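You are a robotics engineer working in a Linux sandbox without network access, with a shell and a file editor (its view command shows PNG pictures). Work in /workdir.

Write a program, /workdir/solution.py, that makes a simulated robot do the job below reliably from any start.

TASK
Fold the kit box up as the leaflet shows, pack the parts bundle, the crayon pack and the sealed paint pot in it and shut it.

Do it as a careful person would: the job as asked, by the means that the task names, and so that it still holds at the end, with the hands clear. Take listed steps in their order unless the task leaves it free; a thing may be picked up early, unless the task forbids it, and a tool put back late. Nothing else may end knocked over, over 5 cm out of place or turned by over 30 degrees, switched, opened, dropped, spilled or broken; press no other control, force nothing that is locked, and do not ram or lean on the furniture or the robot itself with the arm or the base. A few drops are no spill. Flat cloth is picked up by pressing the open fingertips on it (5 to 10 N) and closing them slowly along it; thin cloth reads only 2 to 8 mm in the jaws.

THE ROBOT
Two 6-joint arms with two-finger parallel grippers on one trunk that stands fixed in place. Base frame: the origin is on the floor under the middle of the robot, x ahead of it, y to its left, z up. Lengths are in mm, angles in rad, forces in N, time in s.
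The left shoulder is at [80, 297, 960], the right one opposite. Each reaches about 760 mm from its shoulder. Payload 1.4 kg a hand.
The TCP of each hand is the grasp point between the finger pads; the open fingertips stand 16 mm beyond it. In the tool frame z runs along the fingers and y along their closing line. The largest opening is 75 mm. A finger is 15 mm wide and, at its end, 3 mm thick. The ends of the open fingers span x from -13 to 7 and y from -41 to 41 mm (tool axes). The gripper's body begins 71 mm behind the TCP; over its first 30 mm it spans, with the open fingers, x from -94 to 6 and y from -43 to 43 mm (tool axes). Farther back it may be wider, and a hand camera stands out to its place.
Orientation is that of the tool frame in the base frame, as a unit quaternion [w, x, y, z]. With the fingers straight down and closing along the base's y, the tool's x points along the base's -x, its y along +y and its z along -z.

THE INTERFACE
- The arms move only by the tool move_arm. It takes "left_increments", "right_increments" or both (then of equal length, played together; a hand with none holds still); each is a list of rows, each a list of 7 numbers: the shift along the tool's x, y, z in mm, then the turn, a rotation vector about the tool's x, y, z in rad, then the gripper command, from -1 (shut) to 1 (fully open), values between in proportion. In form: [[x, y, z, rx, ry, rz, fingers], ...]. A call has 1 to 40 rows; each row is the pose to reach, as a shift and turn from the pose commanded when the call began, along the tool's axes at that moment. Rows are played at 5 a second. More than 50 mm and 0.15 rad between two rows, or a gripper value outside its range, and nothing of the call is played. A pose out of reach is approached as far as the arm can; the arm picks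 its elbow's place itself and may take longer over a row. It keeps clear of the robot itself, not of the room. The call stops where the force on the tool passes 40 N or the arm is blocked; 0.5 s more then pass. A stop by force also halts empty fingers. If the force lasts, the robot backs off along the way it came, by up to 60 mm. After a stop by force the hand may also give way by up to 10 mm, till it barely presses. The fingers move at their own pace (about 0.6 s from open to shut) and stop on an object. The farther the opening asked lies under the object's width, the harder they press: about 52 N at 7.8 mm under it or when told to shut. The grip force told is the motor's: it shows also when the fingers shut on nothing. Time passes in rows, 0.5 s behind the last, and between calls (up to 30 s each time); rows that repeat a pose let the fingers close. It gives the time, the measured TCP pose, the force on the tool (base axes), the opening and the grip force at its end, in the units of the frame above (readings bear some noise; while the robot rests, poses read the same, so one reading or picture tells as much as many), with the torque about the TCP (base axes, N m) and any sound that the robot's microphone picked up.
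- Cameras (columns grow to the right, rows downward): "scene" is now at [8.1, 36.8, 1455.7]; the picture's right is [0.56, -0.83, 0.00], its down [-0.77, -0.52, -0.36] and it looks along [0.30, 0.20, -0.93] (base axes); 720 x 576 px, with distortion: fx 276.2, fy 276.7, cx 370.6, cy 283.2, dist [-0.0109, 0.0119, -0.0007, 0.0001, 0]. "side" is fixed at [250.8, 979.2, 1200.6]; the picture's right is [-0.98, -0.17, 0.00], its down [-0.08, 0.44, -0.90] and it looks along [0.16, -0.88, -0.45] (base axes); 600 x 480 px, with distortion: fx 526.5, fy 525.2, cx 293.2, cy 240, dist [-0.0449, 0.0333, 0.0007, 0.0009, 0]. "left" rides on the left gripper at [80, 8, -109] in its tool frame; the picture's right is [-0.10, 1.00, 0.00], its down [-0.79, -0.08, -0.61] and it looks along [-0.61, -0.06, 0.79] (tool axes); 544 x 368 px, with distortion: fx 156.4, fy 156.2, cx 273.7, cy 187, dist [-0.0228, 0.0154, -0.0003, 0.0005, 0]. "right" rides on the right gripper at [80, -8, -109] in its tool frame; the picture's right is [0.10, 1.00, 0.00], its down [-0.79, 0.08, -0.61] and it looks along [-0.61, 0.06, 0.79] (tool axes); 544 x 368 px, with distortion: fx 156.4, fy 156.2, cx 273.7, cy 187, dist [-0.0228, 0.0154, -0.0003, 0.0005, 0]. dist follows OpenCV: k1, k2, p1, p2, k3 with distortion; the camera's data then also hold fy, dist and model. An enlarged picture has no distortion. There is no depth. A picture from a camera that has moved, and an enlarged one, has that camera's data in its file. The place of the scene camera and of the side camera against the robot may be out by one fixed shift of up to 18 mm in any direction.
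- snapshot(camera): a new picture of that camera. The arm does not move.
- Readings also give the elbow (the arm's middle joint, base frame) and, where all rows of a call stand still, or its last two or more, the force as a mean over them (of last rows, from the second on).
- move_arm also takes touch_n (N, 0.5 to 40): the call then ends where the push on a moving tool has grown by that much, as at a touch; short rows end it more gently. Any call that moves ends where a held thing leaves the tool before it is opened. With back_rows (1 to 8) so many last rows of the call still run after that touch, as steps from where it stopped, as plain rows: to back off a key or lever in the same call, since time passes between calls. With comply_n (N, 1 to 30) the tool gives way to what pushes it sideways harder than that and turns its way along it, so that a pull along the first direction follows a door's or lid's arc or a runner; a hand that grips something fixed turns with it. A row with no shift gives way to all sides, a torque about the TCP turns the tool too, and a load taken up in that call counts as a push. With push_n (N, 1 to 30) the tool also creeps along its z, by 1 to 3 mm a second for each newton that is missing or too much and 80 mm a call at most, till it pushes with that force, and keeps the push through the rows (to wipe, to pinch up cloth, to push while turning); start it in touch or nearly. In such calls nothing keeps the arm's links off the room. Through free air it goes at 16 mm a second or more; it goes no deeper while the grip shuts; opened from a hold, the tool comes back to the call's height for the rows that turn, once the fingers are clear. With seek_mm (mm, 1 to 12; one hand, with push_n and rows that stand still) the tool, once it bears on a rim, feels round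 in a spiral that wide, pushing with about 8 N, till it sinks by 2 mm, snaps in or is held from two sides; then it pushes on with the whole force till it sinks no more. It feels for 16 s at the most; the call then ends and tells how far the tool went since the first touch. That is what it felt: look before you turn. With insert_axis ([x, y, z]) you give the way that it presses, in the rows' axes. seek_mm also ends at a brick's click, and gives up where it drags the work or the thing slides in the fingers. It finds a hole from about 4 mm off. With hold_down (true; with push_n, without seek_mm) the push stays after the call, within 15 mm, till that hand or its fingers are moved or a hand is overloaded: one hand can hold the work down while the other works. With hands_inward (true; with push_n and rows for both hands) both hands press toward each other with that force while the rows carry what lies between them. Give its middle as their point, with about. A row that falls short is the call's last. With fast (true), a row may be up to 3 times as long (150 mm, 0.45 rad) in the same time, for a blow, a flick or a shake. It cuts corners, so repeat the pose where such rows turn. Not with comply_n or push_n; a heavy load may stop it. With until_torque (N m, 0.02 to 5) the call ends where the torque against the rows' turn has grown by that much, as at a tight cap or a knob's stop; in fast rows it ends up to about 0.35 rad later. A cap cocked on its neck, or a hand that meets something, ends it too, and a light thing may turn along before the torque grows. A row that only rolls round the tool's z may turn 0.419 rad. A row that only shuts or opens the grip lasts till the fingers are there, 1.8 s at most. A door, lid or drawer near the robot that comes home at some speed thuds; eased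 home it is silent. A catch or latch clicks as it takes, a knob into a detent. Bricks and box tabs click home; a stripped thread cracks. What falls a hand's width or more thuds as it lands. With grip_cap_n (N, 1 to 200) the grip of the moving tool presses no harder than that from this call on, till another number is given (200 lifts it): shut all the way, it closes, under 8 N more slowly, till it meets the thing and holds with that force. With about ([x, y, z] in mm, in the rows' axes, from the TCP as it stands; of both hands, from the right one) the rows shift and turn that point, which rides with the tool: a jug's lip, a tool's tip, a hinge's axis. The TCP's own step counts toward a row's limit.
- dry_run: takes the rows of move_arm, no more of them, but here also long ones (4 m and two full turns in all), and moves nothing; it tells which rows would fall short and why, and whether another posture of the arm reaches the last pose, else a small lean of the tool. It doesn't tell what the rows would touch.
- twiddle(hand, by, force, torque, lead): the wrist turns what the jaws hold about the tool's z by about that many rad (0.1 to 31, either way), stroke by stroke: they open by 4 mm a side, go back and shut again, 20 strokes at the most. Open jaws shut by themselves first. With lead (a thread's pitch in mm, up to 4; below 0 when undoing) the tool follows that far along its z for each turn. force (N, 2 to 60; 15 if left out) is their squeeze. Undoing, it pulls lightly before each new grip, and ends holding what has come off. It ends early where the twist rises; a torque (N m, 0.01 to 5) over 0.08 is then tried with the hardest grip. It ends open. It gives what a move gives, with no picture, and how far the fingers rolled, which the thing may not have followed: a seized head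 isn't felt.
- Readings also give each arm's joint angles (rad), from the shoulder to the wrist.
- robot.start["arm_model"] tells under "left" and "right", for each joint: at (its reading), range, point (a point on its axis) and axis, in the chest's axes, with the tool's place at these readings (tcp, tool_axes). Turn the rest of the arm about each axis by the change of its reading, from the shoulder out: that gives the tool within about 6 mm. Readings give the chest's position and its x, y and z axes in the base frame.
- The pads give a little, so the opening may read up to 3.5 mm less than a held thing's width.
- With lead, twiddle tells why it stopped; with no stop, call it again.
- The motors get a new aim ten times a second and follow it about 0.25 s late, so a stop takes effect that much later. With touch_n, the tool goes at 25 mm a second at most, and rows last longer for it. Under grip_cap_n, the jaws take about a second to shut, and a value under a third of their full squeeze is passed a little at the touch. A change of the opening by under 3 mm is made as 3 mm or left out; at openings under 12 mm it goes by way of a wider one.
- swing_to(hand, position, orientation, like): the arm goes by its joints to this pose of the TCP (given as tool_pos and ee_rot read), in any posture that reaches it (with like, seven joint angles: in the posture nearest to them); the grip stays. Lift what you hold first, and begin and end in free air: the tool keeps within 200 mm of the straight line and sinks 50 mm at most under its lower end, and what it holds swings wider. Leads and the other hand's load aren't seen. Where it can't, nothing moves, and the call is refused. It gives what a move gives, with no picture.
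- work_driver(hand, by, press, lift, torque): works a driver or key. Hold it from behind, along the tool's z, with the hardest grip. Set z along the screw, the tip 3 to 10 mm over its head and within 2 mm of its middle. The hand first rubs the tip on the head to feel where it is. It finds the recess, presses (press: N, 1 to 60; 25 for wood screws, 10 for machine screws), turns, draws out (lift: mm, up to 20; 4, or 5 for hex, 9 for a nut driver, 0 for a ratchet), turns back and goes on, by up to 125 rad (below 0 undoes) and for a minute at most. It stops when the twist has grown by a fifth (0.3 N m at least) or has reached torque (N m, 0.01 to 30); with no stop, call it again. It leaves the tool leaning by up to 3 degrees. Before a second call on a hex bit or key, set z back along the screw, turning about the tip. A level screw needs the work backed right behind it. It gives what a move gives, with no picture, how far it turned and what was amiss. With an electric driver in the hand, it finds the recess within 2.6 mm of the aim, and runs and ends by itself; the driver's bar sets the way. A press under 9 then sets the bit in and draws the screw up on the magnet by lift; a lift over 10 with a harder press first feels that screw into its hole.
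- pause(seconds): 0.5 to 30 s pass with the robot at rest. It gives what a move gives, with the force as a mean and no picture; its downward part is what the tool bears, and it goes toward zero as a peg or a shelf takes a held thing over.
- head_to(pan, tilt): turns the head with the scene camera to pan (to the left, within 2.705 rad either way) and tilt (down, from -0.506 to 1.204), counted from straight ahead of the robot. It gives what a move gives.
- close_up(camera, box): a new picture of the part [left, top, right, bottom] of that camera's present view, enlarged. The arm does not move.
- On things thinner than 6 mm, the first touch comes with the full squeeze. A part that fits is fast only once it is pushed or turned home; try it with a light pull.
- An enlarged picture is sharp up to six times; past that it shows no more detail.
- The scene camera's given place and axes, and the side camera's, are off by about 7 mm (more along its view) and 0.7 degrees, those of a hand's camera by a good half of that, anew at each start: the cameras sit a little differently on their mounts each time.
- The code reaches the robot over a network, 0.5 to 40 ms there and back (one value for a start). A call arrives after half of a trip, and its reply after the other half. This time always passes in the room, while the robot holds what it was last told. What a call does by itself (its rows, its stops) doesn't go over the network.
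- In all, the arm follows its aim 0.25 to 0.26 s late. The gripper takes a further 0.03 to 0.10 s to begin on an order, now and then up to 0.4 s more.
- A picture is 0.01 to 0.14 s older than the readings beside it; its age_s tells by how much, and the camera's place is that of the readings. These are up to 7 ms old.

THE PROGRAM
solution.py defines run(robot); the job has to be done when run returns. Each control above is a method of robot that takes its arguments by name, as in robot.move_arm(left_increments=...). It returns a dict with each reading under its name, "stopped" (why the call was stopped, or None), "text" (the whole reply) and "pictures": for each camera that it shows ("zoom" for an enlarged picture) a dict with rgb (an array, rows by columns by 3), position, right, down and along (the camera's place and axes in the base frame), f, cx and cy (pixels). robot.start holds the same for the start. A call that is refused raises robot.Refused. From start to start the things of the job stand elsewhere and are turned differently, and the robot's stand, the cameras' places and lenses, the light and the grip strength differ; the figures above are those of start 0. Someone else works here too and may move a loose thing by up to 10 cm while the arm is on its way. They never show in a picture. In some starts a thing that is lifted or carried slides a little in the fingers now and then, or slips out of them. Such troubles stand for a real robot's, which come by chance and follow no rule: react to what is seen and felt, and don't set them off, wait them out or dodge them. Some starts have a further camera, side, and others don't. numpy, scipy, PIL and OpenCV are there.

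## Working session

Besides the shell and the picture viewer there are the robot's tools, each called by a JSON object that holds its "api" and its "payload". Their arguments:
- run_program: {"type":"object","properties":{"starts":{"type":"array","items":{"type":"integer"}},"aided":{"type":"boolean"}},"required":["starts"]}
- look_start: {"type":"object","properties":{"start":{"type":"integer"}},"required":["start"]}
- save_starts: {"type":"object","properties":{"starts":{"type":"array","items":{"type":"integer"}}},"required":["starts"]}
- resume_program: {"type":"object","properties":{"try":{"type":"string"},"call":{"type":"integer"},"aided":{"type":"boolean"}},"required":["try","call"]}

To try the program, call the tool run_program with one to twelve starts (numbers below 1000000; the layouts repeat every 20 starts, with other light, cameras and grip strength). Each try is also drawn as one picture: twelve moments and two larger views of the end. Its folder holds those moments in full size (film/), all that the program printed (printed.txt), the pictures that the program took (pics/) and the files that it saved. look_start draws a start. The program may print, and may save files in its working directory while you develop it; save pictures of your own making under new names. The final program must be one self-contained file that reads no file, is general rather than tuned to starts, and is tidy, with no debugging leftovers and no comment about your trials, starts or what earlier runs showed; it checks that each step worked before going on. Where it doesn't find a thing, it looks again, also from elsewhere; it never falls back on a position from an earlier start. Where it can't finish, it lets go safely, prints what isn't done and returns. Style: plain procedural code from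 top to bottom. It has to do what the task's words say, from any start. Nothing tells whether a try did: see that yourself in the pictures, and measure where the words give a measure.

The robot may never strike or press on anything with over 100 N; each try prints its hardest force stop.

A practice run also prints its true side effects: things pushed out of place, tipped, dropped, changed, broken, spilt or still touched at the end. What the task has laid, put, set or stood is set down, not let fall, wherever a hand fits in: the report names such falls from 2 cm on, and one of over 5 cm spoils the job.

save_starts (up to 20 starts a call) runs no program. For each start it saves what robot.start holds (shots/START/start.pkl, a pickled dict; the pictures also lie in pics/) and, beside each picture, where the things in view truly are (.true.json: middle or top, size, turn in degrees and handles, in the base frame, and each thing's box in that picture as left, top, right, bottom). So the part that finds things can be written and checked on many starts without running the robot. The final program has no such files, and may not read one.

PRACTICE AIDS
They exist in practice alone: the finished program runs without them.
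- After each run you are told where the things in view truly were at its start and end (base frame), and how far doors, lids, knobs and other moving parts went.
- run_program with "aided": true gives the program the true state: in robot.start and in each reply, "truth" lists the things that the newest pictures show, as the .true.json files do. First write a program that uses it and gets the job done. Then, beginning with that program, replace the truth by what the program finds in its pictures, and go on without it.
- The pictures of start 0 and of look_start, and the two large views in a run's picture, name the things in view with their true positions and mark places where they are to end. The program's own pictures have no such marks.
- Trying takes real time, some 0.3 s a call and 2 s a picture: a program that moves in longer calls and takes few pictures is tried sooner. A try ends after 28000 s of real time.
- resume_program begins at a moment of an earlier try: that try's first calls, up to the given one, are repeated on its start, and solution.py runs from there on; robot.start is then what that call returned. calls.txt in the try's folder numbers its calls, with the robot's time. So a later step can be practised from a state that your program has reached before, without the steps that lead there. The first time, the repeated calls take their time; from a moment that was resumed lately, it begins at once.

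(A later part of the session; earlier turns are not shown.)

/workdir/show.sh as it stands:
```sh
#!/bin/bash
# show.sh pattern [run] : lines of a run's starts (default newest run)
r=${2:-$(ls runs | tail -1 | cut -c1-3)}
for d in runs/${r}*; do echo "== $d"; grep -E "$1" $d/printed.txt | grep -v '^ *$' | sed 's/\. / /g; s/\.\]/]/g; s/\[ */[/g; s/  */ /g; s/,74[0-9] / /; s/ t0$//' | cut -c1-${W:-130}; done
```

{"api": "run_program", "payload": {"starts": [106,107,108,109], "aided": true}}

```text
start 106: the program ran to its end; ended at 650 s after 350 calls; force stops 0; side effects: none; picture: runs/154_start106/film.png
truly, at the start (base frame, mm): kit box middle [407.0, 193.0, 741.0], turned 52.0 degrees; parts bundle middle [517.0, -70.0, 755.0], turned 140.0 degrees; kit box inside top [405.0, 194.0, 743.0], turned 52.0 degrees; crayon pack middle [569.0, -9.0, 755.0], turned 140.0 degrees; sealed paint pot middle [620.0, 52.0, 759.0], turned 140.0 degrees; kit box back wall middle [327.0, 254.0, 741.0], turned to -0.0 degrees (shut 90.0, open 0.0); kit box lid middle [252.0, 312.0, 741.0], turned to 0.0 degrees (shut 90.0, open 0.0); kit box right back ear middle [396.0, 342.0, 741.0], turned to 0.0 degrees (shut 90.0, open 0.0); kit box left back ear middle [259.0, 164.0, 741.0], turned to 0.0 degrees (shut 90.0, open 0.0); kit box right side middle [475.0, 282.0, 741.0], turned to 0.0 degrees (shut 90.0, open 0.0); kit box right lid wing middle [313.0, 395.0, 741.0], turned to 0.0 degrees (shut 90.0, open 0.0); kit box left side middle [338.0, 103.0, 741.0], turned to 0.0 degrees (shut 90.0, open 0.0); kit box left lid wing middle [187.0, 231.0, 741.0], turned to 0.0 degrees (shut 90.0, open 0.0); kit box front wall middle [486.0, 131.0,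 741.0], turned to -0.0 degrees (shut 90.0, open 0.0); kit box lid flap middle [180.0, 367.0, 741.0], turned to 0.0 degrees (shut 90.0, open 0.0); kit box wall top middle [503.0, 118.0, 741.0], turned to 0.0 degrees (shut 90.0, open 0.0)
truly, at the end (base frame, mm): kit box middle [401.0, 222.0, 758.0], turned 18.0 degrees; parts bundle middle [517.0, -70.0, 755.0], turned 140.0 degrees; kit box inside top [400.0, 224.0, 759.0], turned 18.0 degrees; crayon pack middle [569.0, -9.0, 755.0], turned 140.0 degrees; sealed paint pot middle [620.0, 52.0, 759.0], turned 140.0 degrees; kit box lid flap middle [313.0, 493.0, 742.0], turned to 0.5 degrees (shut 90.0, open 0.0); kit box left lid wing middle [242.0, 377.0, 744.0], turned to 6.7 degrees (shut 90.0, open 0.0); kit box lid middle [341.0, 407.0, 743.0], turned to -3.2 degrees (shut 90.0, open 0.0); kit box left back ear middle [307.0, 275.0, 760.0], turned to 93.4 degrees (shut 90.0, open 0.0); kit box right lid wing middle [439.0, 441.0, 743.0], turned to 0.7 degrees (shut 90.0, open 0.0); kit box back wall middle [370.0, 316.0, 742.0], turned to 14.3 degrees (shut 90.0, open 0.0); kit box right back ear middle [446.0, 320.0, 760.0], turned to 93.3 degrees (shut 90.0, open 0.0)
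truly, parts that move: kit box back wall turns from 90 (shut) to 0 (open) degrees: -0 at the start, -0.2 to 91.1 on the way, 14.3 at the end; kit box lid turns from 90 (shut) to 0 (open) degrees: 0 at the start, -3.2 to 13.6 on the way, -3.2 at the end; kit box right back ear turns from 90 (shut) to 0 (open) degrees: 0 at the start, -38 to 160.9 on the way, 93.3 at the end; kit box left back ear turns from 90 (shut) to 0 (open) degrees: 0 at the start, -21.4 to 160.9 on the way, 93.4 at the end; kit box right side turns from 90 (shut) to 0 (open) degrees: 0 at the start, 0 to 150.6 on the way, 89.8 at the end; kit box right lid wing turns from 90 (shut) to 0 (open) degrees: 0 at the start, 0 to 1.5 on the way, 0.7 at the end; kit box left side turns from 90 (shut) to 0 (open) degrees: 0 at the start, 0 to 145.2 on the way, 89.5 at the end; kit box left lid wing turns from 90 (shut) to 0 (open) degrees: 0 at the start, 0 to 6.7 on the way, 6.7 at the end
8
Not done: folding the box, packing the goods, shutting the box (the back wall does not stay up).

start 107: the program ran to its end; ended at 224 s after 147 calls; force stops 0; side effects: none; picture: runs/154_start107/film.png
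truly, at the start (base frame, mm): kit box middle [380.0, 55.0, 741.0], turned 29.0 degrees; parts bundle middle [650.0, -102.0, 755.0], turned -53.0 degrees; kit box inside top [380.0, 57.0, 743.0], turned 29.0 degrees; crayon pack middle [586.0, -151.0, 755.0], turned -53.0 degrees; sealed paint pot middle [523.0, -199.0, 759.0], turned -53.0 degrees; kit box back wall middle [332.0, 143.0, 741.0], turned to -0.0 degrees (shut 90.0, open 0.0); kit box left back ear middle [234.0, 88.0, 741.0], turned to 0.0 degrees (shut 90.0, open 0.0); kit box lid middle [287.0, 226.0, 741.0], turned to 0.0 degrees (shut 90.0, open 0.0); kit box left lid wing middle [195.0, 179.0, 741.0], turned to 0.0 degrees (shut 90.0, open 0.0); kit box left side middle [282.0, 1.0, 741.0], turned to 0.0 degrees (shut 90.0, open 0.0); kit box right back ear middle [431.0, 196.0, 741.0], turned to 0.0 degrees (shut 90.0, open 0.0); kit box right lid wing middle [376.0, 278.0, 741.0], turned to 0.0 degrees (shut 90.0, open 0.0); kit box left front ear middle [331.0, -87.0, 741.0], turned to 0.0 degrees (shut 90.0, open 0.0); kit box right side middle [479.0, 109.0, 741.0], turned to 0.0 degrees (shut 90.0, open 0.0); kit box lid flap middle [243.0, 306.0, 741.0], turned to 0.0 degrees (shut 90.0, open 0.0); kit box front wall middle [429.0, -33.0, 741.0], turned to -0.0 degrees (shut 90.0, open 0.0)
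truly, at the end (base frame, mm): kit box middle [315.0, 39.0, 741.0], turned 22.0 degrees; parts bundle middle [650.0, -102.0, 755.0], turned -53.0 degrees; kit box inside top [315.0, 41.0, 743.0], turned 22.0 degrees; crayon pack middle [586.0, -151.0, 755.0], turned -53.0 degrees; sealed paint pot middle [523.0, -199.0, 759.0], turned -53.0 degrees; kit box lid flap middle [208.0, 304.0, 742.0], turned to -0.0 degrees (shut 90.0, open 0.0); kit box left front ear middle [249.0, -96.0, 742.0], turned to 0.3 degrees (shut 90.0, open 0.0); kit box inner wall middle [370.0, -94.0, 742.0], turned to -0.0 degrees (shut 90.0, open 0.0); kit box lid middle [242.0, 220.0, 742.0], turned to 0.0 degrees (shut 90.0, open 0.0); kit box right lid wing middle [336.0, 262.0, 742.0], turned to 1.1 degrees (shut 90.0, open 0.0); kit box wall top middle [362.0, -74.0, 742.0], turned to 0.0 degrees (shut 90.0, open 0.0); t-shirt leaflet middle [362.0, 899.0, 873.0], turned -45.0 degrees
truly, parts that move: kit box back wall turns from 90 (shut) to 0 (open) degrees: -0 at the start, -0.1 to 0.4 on the way, 0 at the end; kit box left back ear turns from 90 (shut) to 0 (open) degrees: 0 at the start, 0 to 0 on the way, 0 at the end; kit box lid turns from 90 (shut) to 0 (open) degrees: 0 at the start, -0.2 to 0.5 on the way, 0 at the end; kit box left lid wing turns from 90 (shut) to 0 (open) degrees: 0 at the start, 0 to 0 on the way, 0 at the end; kit box left side turns from 90 (shut) to 0 (open) degrees: 0 at the start, 0 to 1.2 on the way, 1.1 at the end; kit box right back ear turns from 90 (shut) to 0 (open) degrees: 0 at the start, 0 to 0.3 on the way, 0.2 at the end; kit box right lid wing turns from 90 (shut) to 0 (open) degrees: 0 at the start, 0 to 1.1 on the way, 1.1 at the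 end; kit box left front ear turns from 90 (shut) to 0 (open) degrees: 0 at the start, 0 to 0.3 on the way, 0.3 at the end
: folding the box, packing the goods, shutting the box (the fingers did not get hold of the card).

start 108: the program ran to its end; ended at 698 s after 369 calls; force stops 1, the hardest at 40 N; side effects: none; picture: runs/154_start108/film.png
truly, at the start (base frame, mm): kit box middle [393.0, 165.0, 741.0], turned 44.0 degrees; parts bundle middle [636.0, -227.0, 755.0], turned -166.0 degrees; kit box inside top [392.0, 167.0, 743.0], turned 44.0 degrees; crayon pack middle [617.0, -149.0, 755.0], turned -166.0 degrees; sealed paint pot middle [598.0, -71.0, 759.0], turned -166.0 degrees; kit box left back ear middle [243.0, 160.0, 741.0], turned to 0.0 degrees (shut 90.0, open 0.0); kit box left side middle [312.0, 88.0, 741.0], turned to 0.0 degrees (shut 90.0, open 0.0); kit box left lid wing middle [182.0, 237.0, 741.0], turned to 0.0 degrees (shut 90.0, open 0.0); kit box back wall middle [324.0, 238.0, 741.0], turned to -0.0 degrees (shut 90.0, open 0.0); kit box left front ear middle [382.0, 15.0, 741.0], turned to 0.0 degrees (shut 90.0, open 0.0); kit box lid middle [258.0, 307.0, 741.0], turned to 0.0 degrees (shut 90.0, open 0.0); kit box front wall middle [462.0, 93.0, 741.0], turned to -0.0 degrees (shut 90.0, open 0.0); kit box wall top middle [477.0, 77.0, 741.0], turned to 0.0 degrees (shut 90.0, open 0.0); kit box inner wall middle [492.0, 62.0, 741.0], turned to 0.0 degrees (shut 90.0, open 0.0); kit box right back ear middle [405.0, 315.0, 741.0], turned to 0.0 degrees (shut 90.0, open 0.0); kit box right side middle [474.0, 243.0, 741.0], turned to 0.0 degrees (shut 90.0, open 0.0)
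truly, at the end (base frame, mm): kit box middle [427.0, 212.0, 741.0], turned 37.0 degrees; parts bundle middle [636.0, -227.0, 755.0], turned -166.0 degrees; kit box inside top [426.0, 213.0, 743.0], turned 37.0 degrees; crayon pack middle [617.0, -149.0, 755.0], turned -166.0 degrees; sealed paint pot middle [598.0, -71.0, 759.0], turned -166.0 degrees; kit box lid flap middle [255.0, 440.0, 742.0], turned to 0.9 degrees (shut 90.0, open 0.0); kit box lid middle [310.0, 368.0, 741.0], turned to -0.0 degrees (shut 90.0, open 0.0); kit box left lid wing middle [226.0, 307.0, 742.0], turned to 0.5 degrees (shut 90.0, open 0.0); kit box right lid wing middle [391.0, 432.0, 742.0], turned to 1.1 degrees (shut 90.0, open 0.0); kit box left back ear middle [289.0, 232.0, 759.0], turned to -6.2 degrees (shut 90.0, open 0.0); kit box back wall middle [367.0, 292.0, 741.0], turned to 0.0 degrees (shut 90.0, open 0.0); kit box right back ear middle [446.0, 350.0, 760.0], turned to -7.8 degrees (shut 90.0, open 0.0)
truly, parts that move: kit box left back ear turns from 90 (shut) to 0 (open) degrees: 0 at the start, -24.2 to 0.4 on the way, -6.2 at the end; kit box left side turns from 90 (shut) to 0 (open) degrees: 0 at the start, 0 to 146.3 on the way, 84.6 at the end; kit box left lid wing turns from 90 (shut) to 0 (open) degrees: 0 at the start, 0 to 0.5 on the way, 0.5 at the end; kit box back wall turns from 90 (shut) to 0 (open) degrees: -0 at the start, -1.9 to 14.4 on the way, 0 at the end; kit box left front ear turns from 90 (shut) to 0 (open) degrees: 0 at the start, -23.8 to 144.9 on the way, 84.2 at the end; kit box lid turns from 90 (shut) to 0 (open) degrees: 0 at the start, -0.3 to 12.8 on the way, -0 at the end; kit box front wall turns from 90 (shut) to 0 (open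) degrees: -0 at the start, -39.4 to 91.7 on the way, 0.1 at the end; kit box wall top turns from 90 (shut) to 0 (open) degrees: 0 at the start, 0 to 142.3 on the way, 85 at the end
 done: folding the box, packing the goods, shutting the box (the front wall's tabs did not click).

start 109: the program ran to its end; ended at 626 s after 324 calls; force stops 0; side effects: none; picture: runs/154_start109/film.png
truly, at the start (base frame, mm): kit box middle [341.0, 171.0, 741.0], turned 47.0 degrees; parts bundle middle [614.0, 2.0, 755.0], turned -5.0 degrees; kit box inside top [340.0, 172.0, 743.0], turned 47.0 degrees; crayon pack middle [607.0, -78.0, 755.0], turned -5.0 degrees; sealed paint pot middle [600.0, -157.0, 759.0], turned -5.0 degrees; kit box left side middle [265.0, 88.0, 741.0], turned to 0.0 degrees (shut 90.0, open 0.0); kit box front wall middle [415.0, 102.0, 741.0], turned to -0.0 degrees (shut 90.0, open 0.0); kit box left front ear middle [339.0, 20.0, 741.0], turned to 0.0 degrees (shut 90.0, open 0.0); kit box back wall middle [268.0, 239.0, 741.0], turned to -0.0 degrees (shut 90.0, open 0.0); kit box left back ear middle [192.0, 156.0, 741.0], turned to 0.0 degrees (shut 90.0, open 0.0); kit box wall top middle [431.0, 87.0, 741.0], turned to 0.0 degrees (shut 90.0, open 0.0); kit box inner wall middle [446.0, 73.0, 741.0], turned to 0.0 degrees (shut 90.0, open 0.0); kit box right side middle [418.0, 253.0, 741.0], turned to 0.0 degrees (shut 90.0, open 0.0); kit box right front ear middle [492.0, 184.0, 741.0], turned to 0.0 degrees (shut 90.0, open 0.0); kit box right back ear middle [345.0, 321.0, 741.0], turned to 0.0 degrees (shut 90.0, open 0.0); kit box lid middle [199.0, 304.0, 741.0], turned to 0.0 degrees (shut 90.0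, open 0.0)
truly, at the end (base frame, mm): kit box middle [434.0, 115.0, 741.0], turned 46.0 degrees; parts bundle middle [614.0, 2.0, 755.0], turned -5.0 degrees; kit box inside top [433.0, 116.0, 743.0], turned 46.0 degrees; crayon pack middle [607.0, -78.0, 755.0], turned -5.0 degrees; sealed paint pot middle [600.0, -157.0, 759.0], turned -5.0 degrees; kit box lid flap middle [317.0, 229.0, 926.0], turned to -7.0 degrees (shut 90.0, open 0.0); kit box lid middle [339.0, 207.0, 840.0], turned to 26.1 degrees (shut 90.0, open 0.0); kit box right lid wing middle [410.0, 263.0, 847.0], turned to 92.1 degrees (shut 90.0, open 0.0)
truly, parts that move: kit box left side turns from 90 (shut) to 0 (open) degrees: 0 at the start, 0 to 146.9 on the way, 90 at the end; kit box front wall turns from 90 (shut) to 0 (open) degrees: -0 at the start, -0 to 91.5 on the way, 89.2 at the end; kit box left front ear turns from 90 (shut) to 0 (open) degrees: 0 at the start, -25.5 to 141.7 on the way, 89.5 at the end; kit box back wall turns from 90 (shut) to 0 (open) degrees: -0 at the start, -1.2 to 90.9 on the way, 45.3 at the end; kit box left back ear turns from 90 (shut) to 0 (open) degrees: 0 at the start, -26 to 163.2 on the way, 94.6 at the end; kit box wall top turns from 90 (shut) to 0 (open) degrees: 0 at the start, 0 to 98.8 on the way, 85.6 at the end; kit box inner wall turns from 90 (shut) to 0 (open) degrees: 0 at the start, 0 to 104.9 on the way, 93.3 at the end; kit box right side turns from 90 (shut) to 0 (open) degrees: 0 at the start, 0 to 151.6 on the way, 89.5 at the end
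115 46
Not done: folding the box, packing the goods, shutting the box (the box is not to be seen).
```

```bash
cd /workdir && W=150 ./show.sh 'FAIL|Not done|Error|END|KEEP (sides|ears|front|backears|up|creased|wings|flap|pack|shut)|SOUND|  !|place'
```

```text
== runs/154_start106
FAIL fold_side right the right side did not come up
 place [400 204 54] -0.19 -> [400 190 48] [8 96 11 111]
FAIL fold_side left the left side did not come up
 place [402 187 48] 0.08 -> [400 190 48] [8 102 11 111]
 ! stopped in row 4 (left hand): the held thing left the tool; the commanded p []
KEEP sides call 136 t 247.2 LS=84 RS=84 LFE=-8 RFE=-14 LBE=-8 RBE=-16 box 413,178 47
 place [404 185 48] 0.10 -> [390 220 40] [26 100 31 115]
 place [400 180 49] 0.10 -> [390 220 40] [26 100 31 115]
KEEP ears call 170 t 312.1 LS=76 RS=78 LFE=82 RFE=84 LBE=-8 RBE=-16 box 403,211 39
 place [395 218 40] 0.29 -> [395 218 40] [29 98 26 116]
 ! stopped in row 1 (right hand): the held thing left the tool; the commanded []
 SOUND ['heard: click, click']
KEEP front call 234 t 430.0 LS=88 RS=88 LFE=89 RFE=89 FW=89 WT=80 IW=99 LBE=-8 RBE=-11 box 408,216 38
 place [384 234 39] 0.04 -> [410 240 44] [23 73 45 106]
 place [407 235 44] 0.23 -> [407 235 44] [23 82 49 112]
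KEEP backears call 265 t 497.0 LS=90 RS=88 LFE=90 RFE=89 FW=89 WT=80 IW=99 LBE=94 RBE=94 box 423,227 42
 place [414 238 43] 0.20 -> [400 230 48] [25 81 70 114]
 place [412 239 44] -0.23 -> [400 240 20] [25 67 40 82]
FAIL raise_back () the back wall does not stay up
 place [399 235 22] -0.07 -> [390 200 44] [26 87 87 106]
 place [394 206 42] -0.39 -> [400 230 20] [25 71 47 90]
FAIL raise_back () the back wall does not stay up
 place [399 224 20] -0.07 -> [390 200 44] [26 87 87 106]
 place [386 203 43] -0.48 -> [400 230 20] [25 71 47 90]
FAIL raise_back () the back wall does not stay up
Not done: folding the box, packing the goods, shutting the box (the back wall does not stay up).
== runs/154_start107
FAIL fold_side right the right side did not come up
 ! stopped in row 3 (left hand): the held thing left the tool; the commanded p []
FAIL fold_side right the side slipped out of the fingers
FAIL fold_side right the fingers did not get hold of the card
FAIL fold_side right the fingers did not get hold of the card
FAIL fold_side right the fingers did not get hold of the card
FAIL fold_side right the fingers did not get hold of the card
FAIL fold_side right the fingers did not get hold of the card
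FAIL fold_side right the fingers did not get hold of the card
Not done: folding the box, packing the goods, shutting the box (the fingers did not get hold of the card).
== runs/154_start108
 ! stopped in row 4 (left hand): the held thing left the tool; the commanded p []
 place [381 176 45] -0.06 -> [400 180 48] [11 96 55 134]
FAIL fold_side left the left side did not come up
 place [402 174 48] 0.10 -> [400 180 48] [11 102 55 134]
 ! stopped in row 4 (left hand): the force on the tool passed its limit at 40 []
FAIL fold_side left stopped in row 4 (left hand): the force on the tool passed its limit at 40 N (the readings
 place [405 175 48] 0.08 -> [400 180 48] [11 102 55 134]
KEEP sides call 141 t 259.6 LS=85 RS=86 LFE=-9 RFE=-18 LBE=-9 RBE=-18 box 418,169 48
 place [409 178 49] 0.05 -> [390 190 40] [26 105 77 145]
 place [389 184 41] 0.25 -> [389 184 41] [25 105 78 143]
KEEP ears call 176 t 324.8 LS=76 RS=78 LFE=84 RFE=88 LBE=-9 RBE=-18 box 405,179 39
 place [396 189 40] 0.32 -> [396 189 40] [32 108 71 142]
 ! stopped in row 5 (right hand): the held thing left the tool; the commanded []
FAIL fold_front () the front wall's tabs did not click
 place [395 192 39] 0.32 -> [395 192 39] [32 107 82 141]
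FAIL fold_front () the front wall's tabs did not click
 place [395 192 39] 0.32 -> [395 192 39] [32 107 82 141]
FAIL fold_front () the front wall's tabs did not click
Not done: folding the box, packing the goods, shutting the box (the front wall's tabs did not click).
== runs/154_start109
 ! stopped in row 2 (left hand): the held thing left the tool; the commanded p []
FAIL fold_side right the right side did not come up
 place [351 170 45] -0.36 -> [400 160 52] [8 62 34 101]
KEEP sides call 118 t 217.9 LS=85 RS=83 LFE=-10 RFE=-16 LBE=-10 RBE=-18 box 393,156 52
 place [403 152 51] 0.02 -> [390 190 40] [26 62 40 107]
 place [385 183 40] 0.22 -> [390 190 40] [26 73 40 107]
KEEP ears call 146 t 274.7 LS=78 RS=79 LFE=82 RFE=86 LBE=-10 RBE=-18 box 380,191 41
 place [391 187 39] 0.28 -> [391 187 39] [28 73 41 107]
 ! stopped in row 3 (right hand): the held thing left the tool; the commanded []
 SOUND ['heard: click, click']
KEEP front call 204 t 378.4 LS=89 RS=89 LFE=89 RFE=89 FW=89 WT=87 IW=92 LBE=-10 RBE=-14 box 377,191 42
 place [386 190 39] 0.05 -> [380 180 24] [22 74 30 119]
 place [373 177 24] 0.24 -> [360 180 24] [25 74 49 139]
KEEP backears call 238 t 448.4 LS=90 RS=89 LFE=90 RFE=89 FW=89 WT=87 IW=92 LBE=95 RBE=94 box 370,181 26
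 place [380 179 24] 0.22 -> [370 190 24] [25 67 35 129]
 place [378 179 24] -0.09 -> [390 190 20] [16 44 17 99]
KEEP up call 253 t 481.1 LS=90 RS=90 LFE=90 RFE=89 FW=89 WT=87 IW=92 LBE=95 RBE=93 BW=38 box 377,199 21
 place [389 195 20] 0.18 -> [380 190 20] [18 70 24 109]
KEEP creased call 267 t 517.9 LS=90 RS=90 LFE=90 RFE=90 FW=89 WT=87 IW=92 LBE=95 RBE=94 BW=48 LID=28 box 379,194 20
 place [391 188 19] -0.46 -> [440 110 44] [27 77 50 107]
 place [444 110 44] 0.31 -> [444 110 44] [31 73 48 106]
KEEP wings call 291 t 579.6 LS=90 RS=90 LFE=90 RFE=90 FW=89 WT=86 IW=94 LBE=95 RBE=94 BW=47 LID=26 LW=92 RW=92 FL=-7 box 433,115 46
 place [444 111 44] 0.14 -> [450 110 40] [26 71 40 108]
FAIL fold_flap () the box is not to be seen
 place [444 111 44] 0.14 -> [450 110 40] [26 71 40 108]
FAIL fold_flap () the box is not to be seen
 place [444 111 44] 0.14 -> [450 110 40] [26 71 40 108]
FAIL fold_flap () the box is not to be seen
Not done: folding the box, packing the goods, shutting the box (the box is not to be seen).
```

```bash
cd /workdir && f() { sed 's/\. / /g; s/\.\]/]/g; s/\[ */[/g; s/  */ /g; s/,74[0-9] / /; s/ t0$//' | cut -c1-${W:-140}; }; sed -n 1,62p runs/154_start107/printed.txt | f
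```

```text
 cal r 126 [-2.1 9.4 3.2] 0.2 [78.2 -8.5 -105 ]
 cal r 144 [0.5 -0 1.3] 0.6 [78.2 -8.5 -105 ]
 cal r 116 [-0.4 0.7 0.7] 0.8 [78.2 -8.5 -105 ]
 cal l 88 [-0.7 -10.8 -0.3] 0.8 [79.6 10 -107.5]
 cal l 88 [0 -0 0] 0.8 [79.6 10 -107.5]
 cal l 92 [0.3 1.1 -0 ] 1.0 [79.6 10 -107.5]
 cal l 91 [1.1 -2 1.9] 1.1 [79.6 10 -107.5]
KEEP cal call 35 t 64.7 box 380,55 29
 look39 l [83] [0 1] 0.0 err [-5 9] 
pin l [89.7 -1.2 -1 ] lean [3 0] F [-5 6 22] w45.9 box 381,55 29
squeezed l [90 -2.6 -0.7] lean [3 1] F [-1 2 21] w38.0 box 382,56 29
crease 24 l [89.5 -2.2 -0.1] lean [-23 1] F [1 1 19] w30.4 RS=5
crease 36 l [87.7 -2 -0.5] lean [-35 1] F [4 -2 20] w30.0 
up l [90.1 -2 22.9] lean [-37 -0] F [4 -7 -4] w31.0 box 381,56 29
FAIL fold_side right the right side did not come up
KEEP fail48 call 48 t 93.3 RS=5 box 381,56 29
 look56 l [83] [2 -1] 0.0 err [-5 7] 
pin l [88.2 -0.4 -0.7] lean [3 -0] F [-3 5 22] w45.9 
squeezed l [89.7 -0.7 -0.9] lean [3 0] F [3 -4 20] w37.6 RS=7 box 382,56 29
crease 24 l [89.2 0.2 -0.3] lean [-22 1] F [4 -2 22] w33.7 RS=33
crease 36 l [88 -0 -0.2] lean [-34 1] F [4 -0 22] w33.3 RS=45
up l [91 -0.5 24.2] lean [-37 -0] F [1 -1 -4] w29.7 RS=19 box 381,55 29
scooped l [95.4 -2.8 30 ] lean [4 1] F [4 -6 -1] w6.9 RS=59 box 371,50 27 t2
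over l [80.2 -2.1 30.2] lean [-30 1] F [1 -5 2] w6.9 RS=96 box 371,50 27
off l [100.2 -1.4 61.6] lean [4 0] F [-4 5 -2] w44.6 RS=49 box 376,54 28
 look76 l [72] [-5 2] -1.3 err [-4 9] 
pinch l [101.1 -3.4 23.1] lean [4 1] F [1 0 4] w4.0 RS=40 box 361,48 26
 ! stopped in row 3 (left hand): the held thing left the tool; the commanded p []
bent l [75.9 0.5 4.3] lean [-62 0] F [1 -1 7] w0.0 RS=4 box 316,40 22 t3
off l [98.4 -1 68.4] lean [4 0] F [-3 4 -2] w39.9 RS=19 box 315,39 22
FAIL fold_side right the side slipped out of the fingers
KEEP fail82 call 82 t 152.8 RS=19 box 315,39 22
 look90 l [11] [-42 15] -4.7 err [14 9] 
pinch l [99.1 0.4 18.2] lean [4 -0] F [-2 2 1] w0.0 
FAIL fold_side right the fingers did not get hold of the card
KEEP fail91 call 91 t 161.9 RS=19 box 315,39 22
 look100 l [14] [-43 13] -5.2 err [14 8] 
pinch l [99.4 -0.6 18.5] lean [4 -0] F [-1 2 1] w0.0 
FAIL fold_side right the fingers did not get hold of the card
KEEP fail101 call 101 t 171.7 RS=19 box 315,39 22
 look110 l [2] [-44 -2] -5.2 err [12 -7] 
pinch l [99.2 0.3 17.2] lean [4 -0] F [0 1 1] w0.0 
FAIL fold_side right the fingers did not get hold of the card
KEEP fail111 call 111 t 181.9 RS=19 box 315,39 22
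 look120 l [3] [-44 3] -5.0 err [13 -3] 
pinch l [100.1 0.6 18.5] lean [4 0] F [1 1 2] w0.0 
FAIL fold_side right the fingers did not get hold of the card
KEEP fail121 call 121 t 191.8 RS=19 box 315,39 22
 look130 l [10] [-43 13] -4.5 err [14 7] 
pinch l [100.8 0.1 19.4] lean [4 0] F [-0 0 2] w0.0 
FAIL fold_side right the fingers did not get hold of the card
KEEP fail131 call 131 t 202.4 RS=19 box 315,39 22
 look140 l [1] [-44 1] -5.1 err [13 -5] 
pinch l [99.9 -1.2 20.2] lean [4 0] F [-0 1 2] w0.0 
FAIL fold_side right the fingers did not get hold of the card
KEEP fail141 call 141 t 212.2 RS=19 box 315,39 22
Not done: folding the box, packing the goods, shutting the box (the fingers did not get hold of the card).
```

```bash
cd /workdir && W=110 ./show.sh '^(crease 36|scooped|over l|bent)|FAIL fold_side' 150 | head -90
```

```text
== runs/150_start100
crease 36 l [88.2 -2.3 0.6] lean [-35 1] F [5 1 17] w28.3 
FAIL fold_side right the right side did not come up
crease 36 l [87.5 0.7 1.3] lean [-35 1] F [6 -1 17] w33.5 RS=41
scooped l [94.7 -1.3 31.2] lean [4 0] F [3 -2 -1] w2.2 RS=84 box 358,254 23
over l [83.8 -2.1 27.2] lean [-30 1] F [2 -2 0] w2.0 RS=119 box 363,256 22
bent l [76.1 -1 11.1] lean [-63 0] F [1 -2 9] w2.2 RS=152 RFE=-45 RBE=-46 box 363,256 22
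crease 36 l [-94.2 0.3 2.6] lean [37 -0] F [-2 1 25] w28.3 LS=5 box 371,201 52
FAIL fold_side left the left side did not come up
crease 36 l [-90.6 -0.3 2.9] lean [36 -0] F [-3 2 26] w33.1 LS=48
scooped l [-94.3 -1.4 30.3] lean [-5 0] F [-1 -1 -2] w2.0 LS=83 box 373,201 52 t1
over l [-80.3 -0.7 24.9] lean [29 -0] F [-2 4 2] w2.0 LS=119 box 374,200 52
bent l [-71.4 -3.2 15.5] lean [57 -1] F [-5 3 8] w2.2 LS=145 RS=85 LFE=-21 LBE=-21 box 381,201 52 t1
== runs/150_start101
crease 36 l [90.1 -2.2 0.1] lean [-35 1] F [2 -3 26] w32.7 RS=39
scooped l [98.2 -1 30.4] lean [4 0] F [4 -3 -1] w1.9 RS=84 box 349,185 37
over l [81.7 -1.4 27.8] lean [-30 1] F [1 -2 3] w1.9 RS=118 box 350,184 37
bent l [75.2 -1.8 10.7] lean [-63 0] F [-2 0 12] w2.3 RS=152 RFE=-45 RBE=-45 box 350,182 37
crease 36 l [-91.5 0.4 0.2] lean [36 -0] F [-5 4 24] w32.3 LS=40
scooped l [-93.2 -0.5 30 ] lean [-5 0] F [-2 2 -1] w2.3 LS=82 box 395,208 49
over l [-77.7 -0.4 26.3] lean [29 0] F [-2 4 3] w1.9 LS=118 box 395,206 49
bent l [-70.7 -2.4 13.9] lean [57 -1] F [-7 5 8] w2.3 LS=145 RS=86 LFE=-20 LBE=-20 box 401,207 49 t1
== runs/150_start102
crease 36 l [91.1 -1.4 2 ] lean [-36 0] F [2 4 26] w33.4 RS=40
scooped l [93.9 0.3 30 ] lean [5 1] F [1 -6 -1] w2.1 RS=83 box 421,119 72
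over l [78.6 -2.3 27.8] lean [-29 0] F [1 5 2] w2.1 RS=118 box 424,119 72
bent l [71.8 -2.9 14.5] lean [-61 -0] F [1 2 9] w2.1 RS=150 RFE=-34 RBE=-34 box 426,120 73
crease 36 l [-91.8 -4.1 1.9] lean [36 0] F [-3 -0 25] w32.9 LS=41
scooped l [-94.7 1.5 30.3] lean [-5 0] F [-1 -5 -0] w2.1 LS=83 box 378,165 54
over l [-80.4 0.7 26.3] lean [29 -0] F [-1 4 2] w2.1 LS=118 box 378,164 54
bent l [-75.8 -0.2 11.2] lean [58 -0] F [-3 2 8] w2.3 LS=147 LFE=-27 LBE=-28 box 378,164 54
== runs/150_start103
crease 36 l [88 -3.7 0.7] lean [-35 0] F [1 3 25] w28.0 
FAIL fold_side right the right side did not come up
crease 36 l [86.1 0.8 0.7] lean [-35 -0] F [3 2 26] w29.1 
FAIL fold_side right the right side did not come up
crease 36 l [91.4 -1.2 1.5] lean [-36 0] F [4 3 26] w32.5 RS=43
scooped l [95.9 3.6 28.2] lean [5 -0] F [3 -3 -1] w6.2 RS=62 box 317,153 62 t1
over l [80.4 1.4 27.5] lean [-30 -0] F [1 5 4] w5.9 RS=99 box 318,153 62
bent l [71.7 -2.1 12 ] lean [-61 -0] F [1 2 12] w2.0 RS=151 RFE=-38 RBE=-38 box 324,158 62
crease 36 l [-90.9 -0.5 1.9] lean [36 -0] F [-3 2 26] w32.8 LS=41
scooped l [-96.2 -1 26.9] lean [-4 0] F [-0 0 -3] w0.0 box 377,198 48
over l [-80.9 -0.5 23.2] lean [30 0] F [-3 4 1] w0.0 
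FAIL fold_side left the left side did not come up
crease 36 l [-90.8 -1.2 0.9] lean [36 0] F [-4 4 26] w32.2 LS=60
scooped l [-94.8 -2.6 28.3] lean [-5 0] F [-1 -1 -2] w4.5 LS=75 box 381,199 48 t2
over l [-80.5 -0.4 23.1] lean [30 -0] F [-3 4 1] w4.2 LS=112 box 382,201 48 t1
bent l [-68.6 -2 16.5] lean [57 -1] F [-6 5 10] w2.0 LS=146 RS=84 LFE=-22 LBE=-23 box 383,196 48 t1
== runs/150_start104
crease 36 l [93.7 -1.6 -0.6] lean [-36 0] F [2 1 24] w28.5 RS=6 box 431,137 54
FAIL fold_side right the right side did not come up
crease 36 l [91.3 1.6 -1.9] lean [-36 -0] F [2 -2 24] w28.1 box 430,136 54
FAIL fold_side right the right side did not come up
crease 36 l [90 -1 -0.7] lean [-35 0] F [2 2 26] w33.1 RS=51
scooped l [97.1 -0.1 30 ] lean [4 1] F [4 -6 -0] w1.9 RS=85 box 429,136 54 t1
over l [80.4 0.1 25.5] lean [-30 0] F [1 1 3] w1.9 RS=119 box 428,133 54 t1
bent l [74.2 0.1 9.7] lean [-61 -0] F [1 4 9] w2.3 RS=150 RFE=-38 RBE=-38 box 426,130 53
crease 36 l [-91.6 -3.1 2.3] lean [36 0] F [-3 4 26] w33.4 LS=40
scooped l [-92.5 -0.1 31 ] lean [-5 0] F [-0 -3 1] w2.3 LS=82 box 387,170 54
over l [-78.6 -1.1 28.7] lean [30 0] F [-2 5 3] w1.9 LS=118 box 388,169 54
bent l [-75 -2 14.3] lean [59 -0] F [-5 4 9] w2.3 LS=147 RS=84 LFE=-26 LBE=-26 box 389,166 52
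== runs/150_start105
crease 36 l [89.4 -1.2 0.1] lean [-35 0] F [2 -2 24] w32.7 RS=40
scooped l [94 0.7 30 ] lean [4 0] F [3 -3 2] w2.3 RS=84 box 297,150 25
over l [82.2 -1.3 27.8] lean [-30 0] F [-1 0 5] w1.9 RS=119 box 302,151 24
bent l [76 -1.5 11.3] lean [-63 0] F [-3 0 11] w2.3 RS=153 RFE=-46 RBE=-47 box 302,151 24
crease 36 l [-92.2 0.1 0.9] lean [36 -0] F [-4 2 23] w32.7 LS=41
scooped l [-92.9 -2.1 29.9] lean [-5 0] F [-0 -2 -1] w2.3 LS=82 box 386,190 50
over l [-78.5 -0.6 26.4] lean [29 0] F [-2 5 2] w1.9 LS=118 box 386,189 50
bent l [-71.6 -2.4 14.7] lean [57 -1] F [-6 5 8] w2.3 LS=146 RS=85 LFE=-22 LBE=-22 box 391,187 49 t1
```

```bash
cd /workdir && ls runs/154_start107/ runs/154_start107/pics runs/154_start107/film | head -70
```

```text
runs/154_start107/:
cal.pkl
calls.txt
fail101.pkl
fail111.pkl
fail121.pkl
fail131.pkl
fail141.pkl
fail48.pkl
fail82.pkl
fail91.pkl
film
film.png
look039.pkl
look056.pkl
look076.pkl
look090.pkl
look100.pkl
look110.pkl
look120.pkl
look130.pkl
look140.pkl
pics
printed.txt
solution.py

runs/154_start107/film:
00_0s.png
01_14s.png
02_29s.png
03_51s.png
04_65s.png
05_88s.png
06_99s.png
07_121s.png
08_148s.png
09_174s.png
10_194s.png
11_224s.png

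runs/154_start107/pics:
000_left.json
000_left.png
000_right.json
000_right.png
000_scene.json
000_scene.png
000_side.json
000_side.png
010_scene.json
010_scene.png
015_zoom.json
015_zoom.png
016_right.json
016_right.png
018_right.json
018_right.png
021_right.json
021_right.png
030_zoom.json
030_zoom.png
031_left.json
031_left.png
032_left.json
032_left.png
035_left.json
035_left.png
037_left.json
037_left.png
044_scene.json
```

```bash
cd /workdir && cat > f.sh <<'E'
#!/bin/bash
# f.sh run_start 'from regex' nlines
grep -A${3:-30} -m1 -E "$2" runs/$1/printed.txt | grep -v '^ *$' | sed 's/\. / /g; s/\.\]/]/g; s/\[ */[/g; s/  */ /g; s/ t0$//' | cut -c1-${W:-140}
E
chmod +x f.sh; ./f.sh 154_start106 'KEEP backears' 22; echo; ./f.sh 154_start109 'KEEP wings' 12; ls runs/154_start106/film
```

```text
KEEP backears call 265 t 497.0 LS=90 RS=88 LFE=90 RFE=89 FW=89 WT=80 IW=99 LBE=94 RBE=94 box 423,227 42
 place [414 238 43] 0.20 -> [400 230 48] [25 81 70 114]
 look269 l [69] [-1 2] 0.3 err [0 16] 
pinch l [93.2 42.7 10.2] lean [0 -20] F [-0 1 1] w2.1 box 421,227,742 42
tipped l [95.4 97 43.4] lean [-0 68] F [-6 -7 29] w2.1 BW=83 LID=6 box 369,290,830 43 t89
back l [95.3 63.4 38.7] lean [0 26] F [-3 3 -0] w2.1 BW=45 LID=0 box 404,251,802 42 t46
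 place [412 239 44] -0.23 -> [400 240 20] [25 67 40 82]
carried l [89.7 62.4 39.6] lean [1 26] F [3 -1 -2] w2.1 box 399,253,802 21 t46
down l [88.6 44.6 15.9] lean [1 27] F [-3 1 6] w3.0 BW=20 LID=-3 box 406,233,766 20 t18
off l [94 61 54.7] lean [0 28] F [-4 -1 -2] w40.0 BW=24 box 402,233,770 20 t21
 look283 l [24, 91] [-3 -5] 2.3 err [-2 3] BW=-4/24 LID=7/-3
FAIL raise_back () the back wall does not stay up
KEEP fail283 call 283 t 533.4 LS=90 RS=88 LFE=90 RFE=89 FW=89 WT=80 IW=99 LBE=93 RBE=93 BW=24 LID=-3 box 402,233 20
 place [399 235 22] -0.07 -> [390 200 44] [26 87 87 106]
 look291 l [-2] [-6 8] -1.9 err [-8 11] 
pinch l [95.2 -0.4 19.7] lean [-0 30] F [-2 1 3] w2.1 BW=28 box 410,228,741 21
carried l [99.9 -3.9 22.2] lean [-1 31] F [-1 0 2] w2.1 RS=91 box 404,196,744 41 t1
off l [93.4 23.2 60.2] lean [-0 30] F [3 -4 -2] w34.0 box 404,196,741 41
 look301 l [59] [7 1] -1.5 err [-0 14] 
pinch l [93.8 21.4 13.7] lean [-0 -15] F [-2 1 2] w2.1 box 403,196,743 41 t1
tipped l [102.8 98.6 62.5] lean [-1 75] F [-2 -2 25] w2.1 BW=88 LID=2 box 354,262,825 41 t90
back l [95.2 47 54.3] lean [-0 31] F [-6 3 1] w2.1 BW=46 LID=-0 box 387,217,800 40 t46
 place [394 206 42] -0.39 -> [400 230 20] [25 71 47 90]

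KEEP wings call 291 t 579.6 LS=90 RS=90 LFE=90 RFE=90 FW=89 WT=86 IW=94 LBE=95 RBE=94 BW=47 LID=26 LW=92 RW=92 FL=-7 box 433,115 46
 place [444 111 44] 0.14 -> [450 110 40] [26 71 40 108]
 look296 l [4] [7 -10] 6.4 err [13 -20] LID=20/26 BW=45/47
FAIL fold_flap () the box is not to be seen
KEEP fail296 call 296 t 587.4 LS=90 RS=90 LFE=90 RFE=90 FW=89 WT=86 IW=94 LBE=95 RBE=94 BW=47 LID=26 LW=92 RW=92 FL=-7 box 433,115 46
 place [444 111 44] 0.14 -> [450 110 40] [26 71 40 108]
 look304 l [7] [6 -9] 5.9 err [11 -19] LID=22/26 BW=44/47
FAIL fold_flap () the box is not to be seen
KEEP fail304 call 304 t 594.3 LS=90 RS=90 LFE=90 RFE=90 FW=89 WT=86 IW=94 LBE=95 RBE=94 BW=47 LID=26 LW=92 RW=92 FL=-7 box 434,115 46
 place [444 111 44] 0.14 -> [450 110 40] [26 71 40 108]
 look312 l [4] [5 -9] 5.5 err [10 -19] LID=20/26 BW=45/47
FAIL fold_flap () the box is not to be seen
KEEP fail312 call 312 t 601.4 LS=90 RS=90 LFE=90 RFE=90 FW=89 WT=86 IW=94 LBE=95 RBE=94 BW=47 LID=26 LW=92 RW=92 FL=-7 box 434,115 46
00_0s.png
01_28s.png
02_64s.png
03_96s.png
04_123s.png
05_158s.png
06_208s.png
07_263s.png
08_329s.png
09_431s.png
10_533s.png
11_650s.png
```

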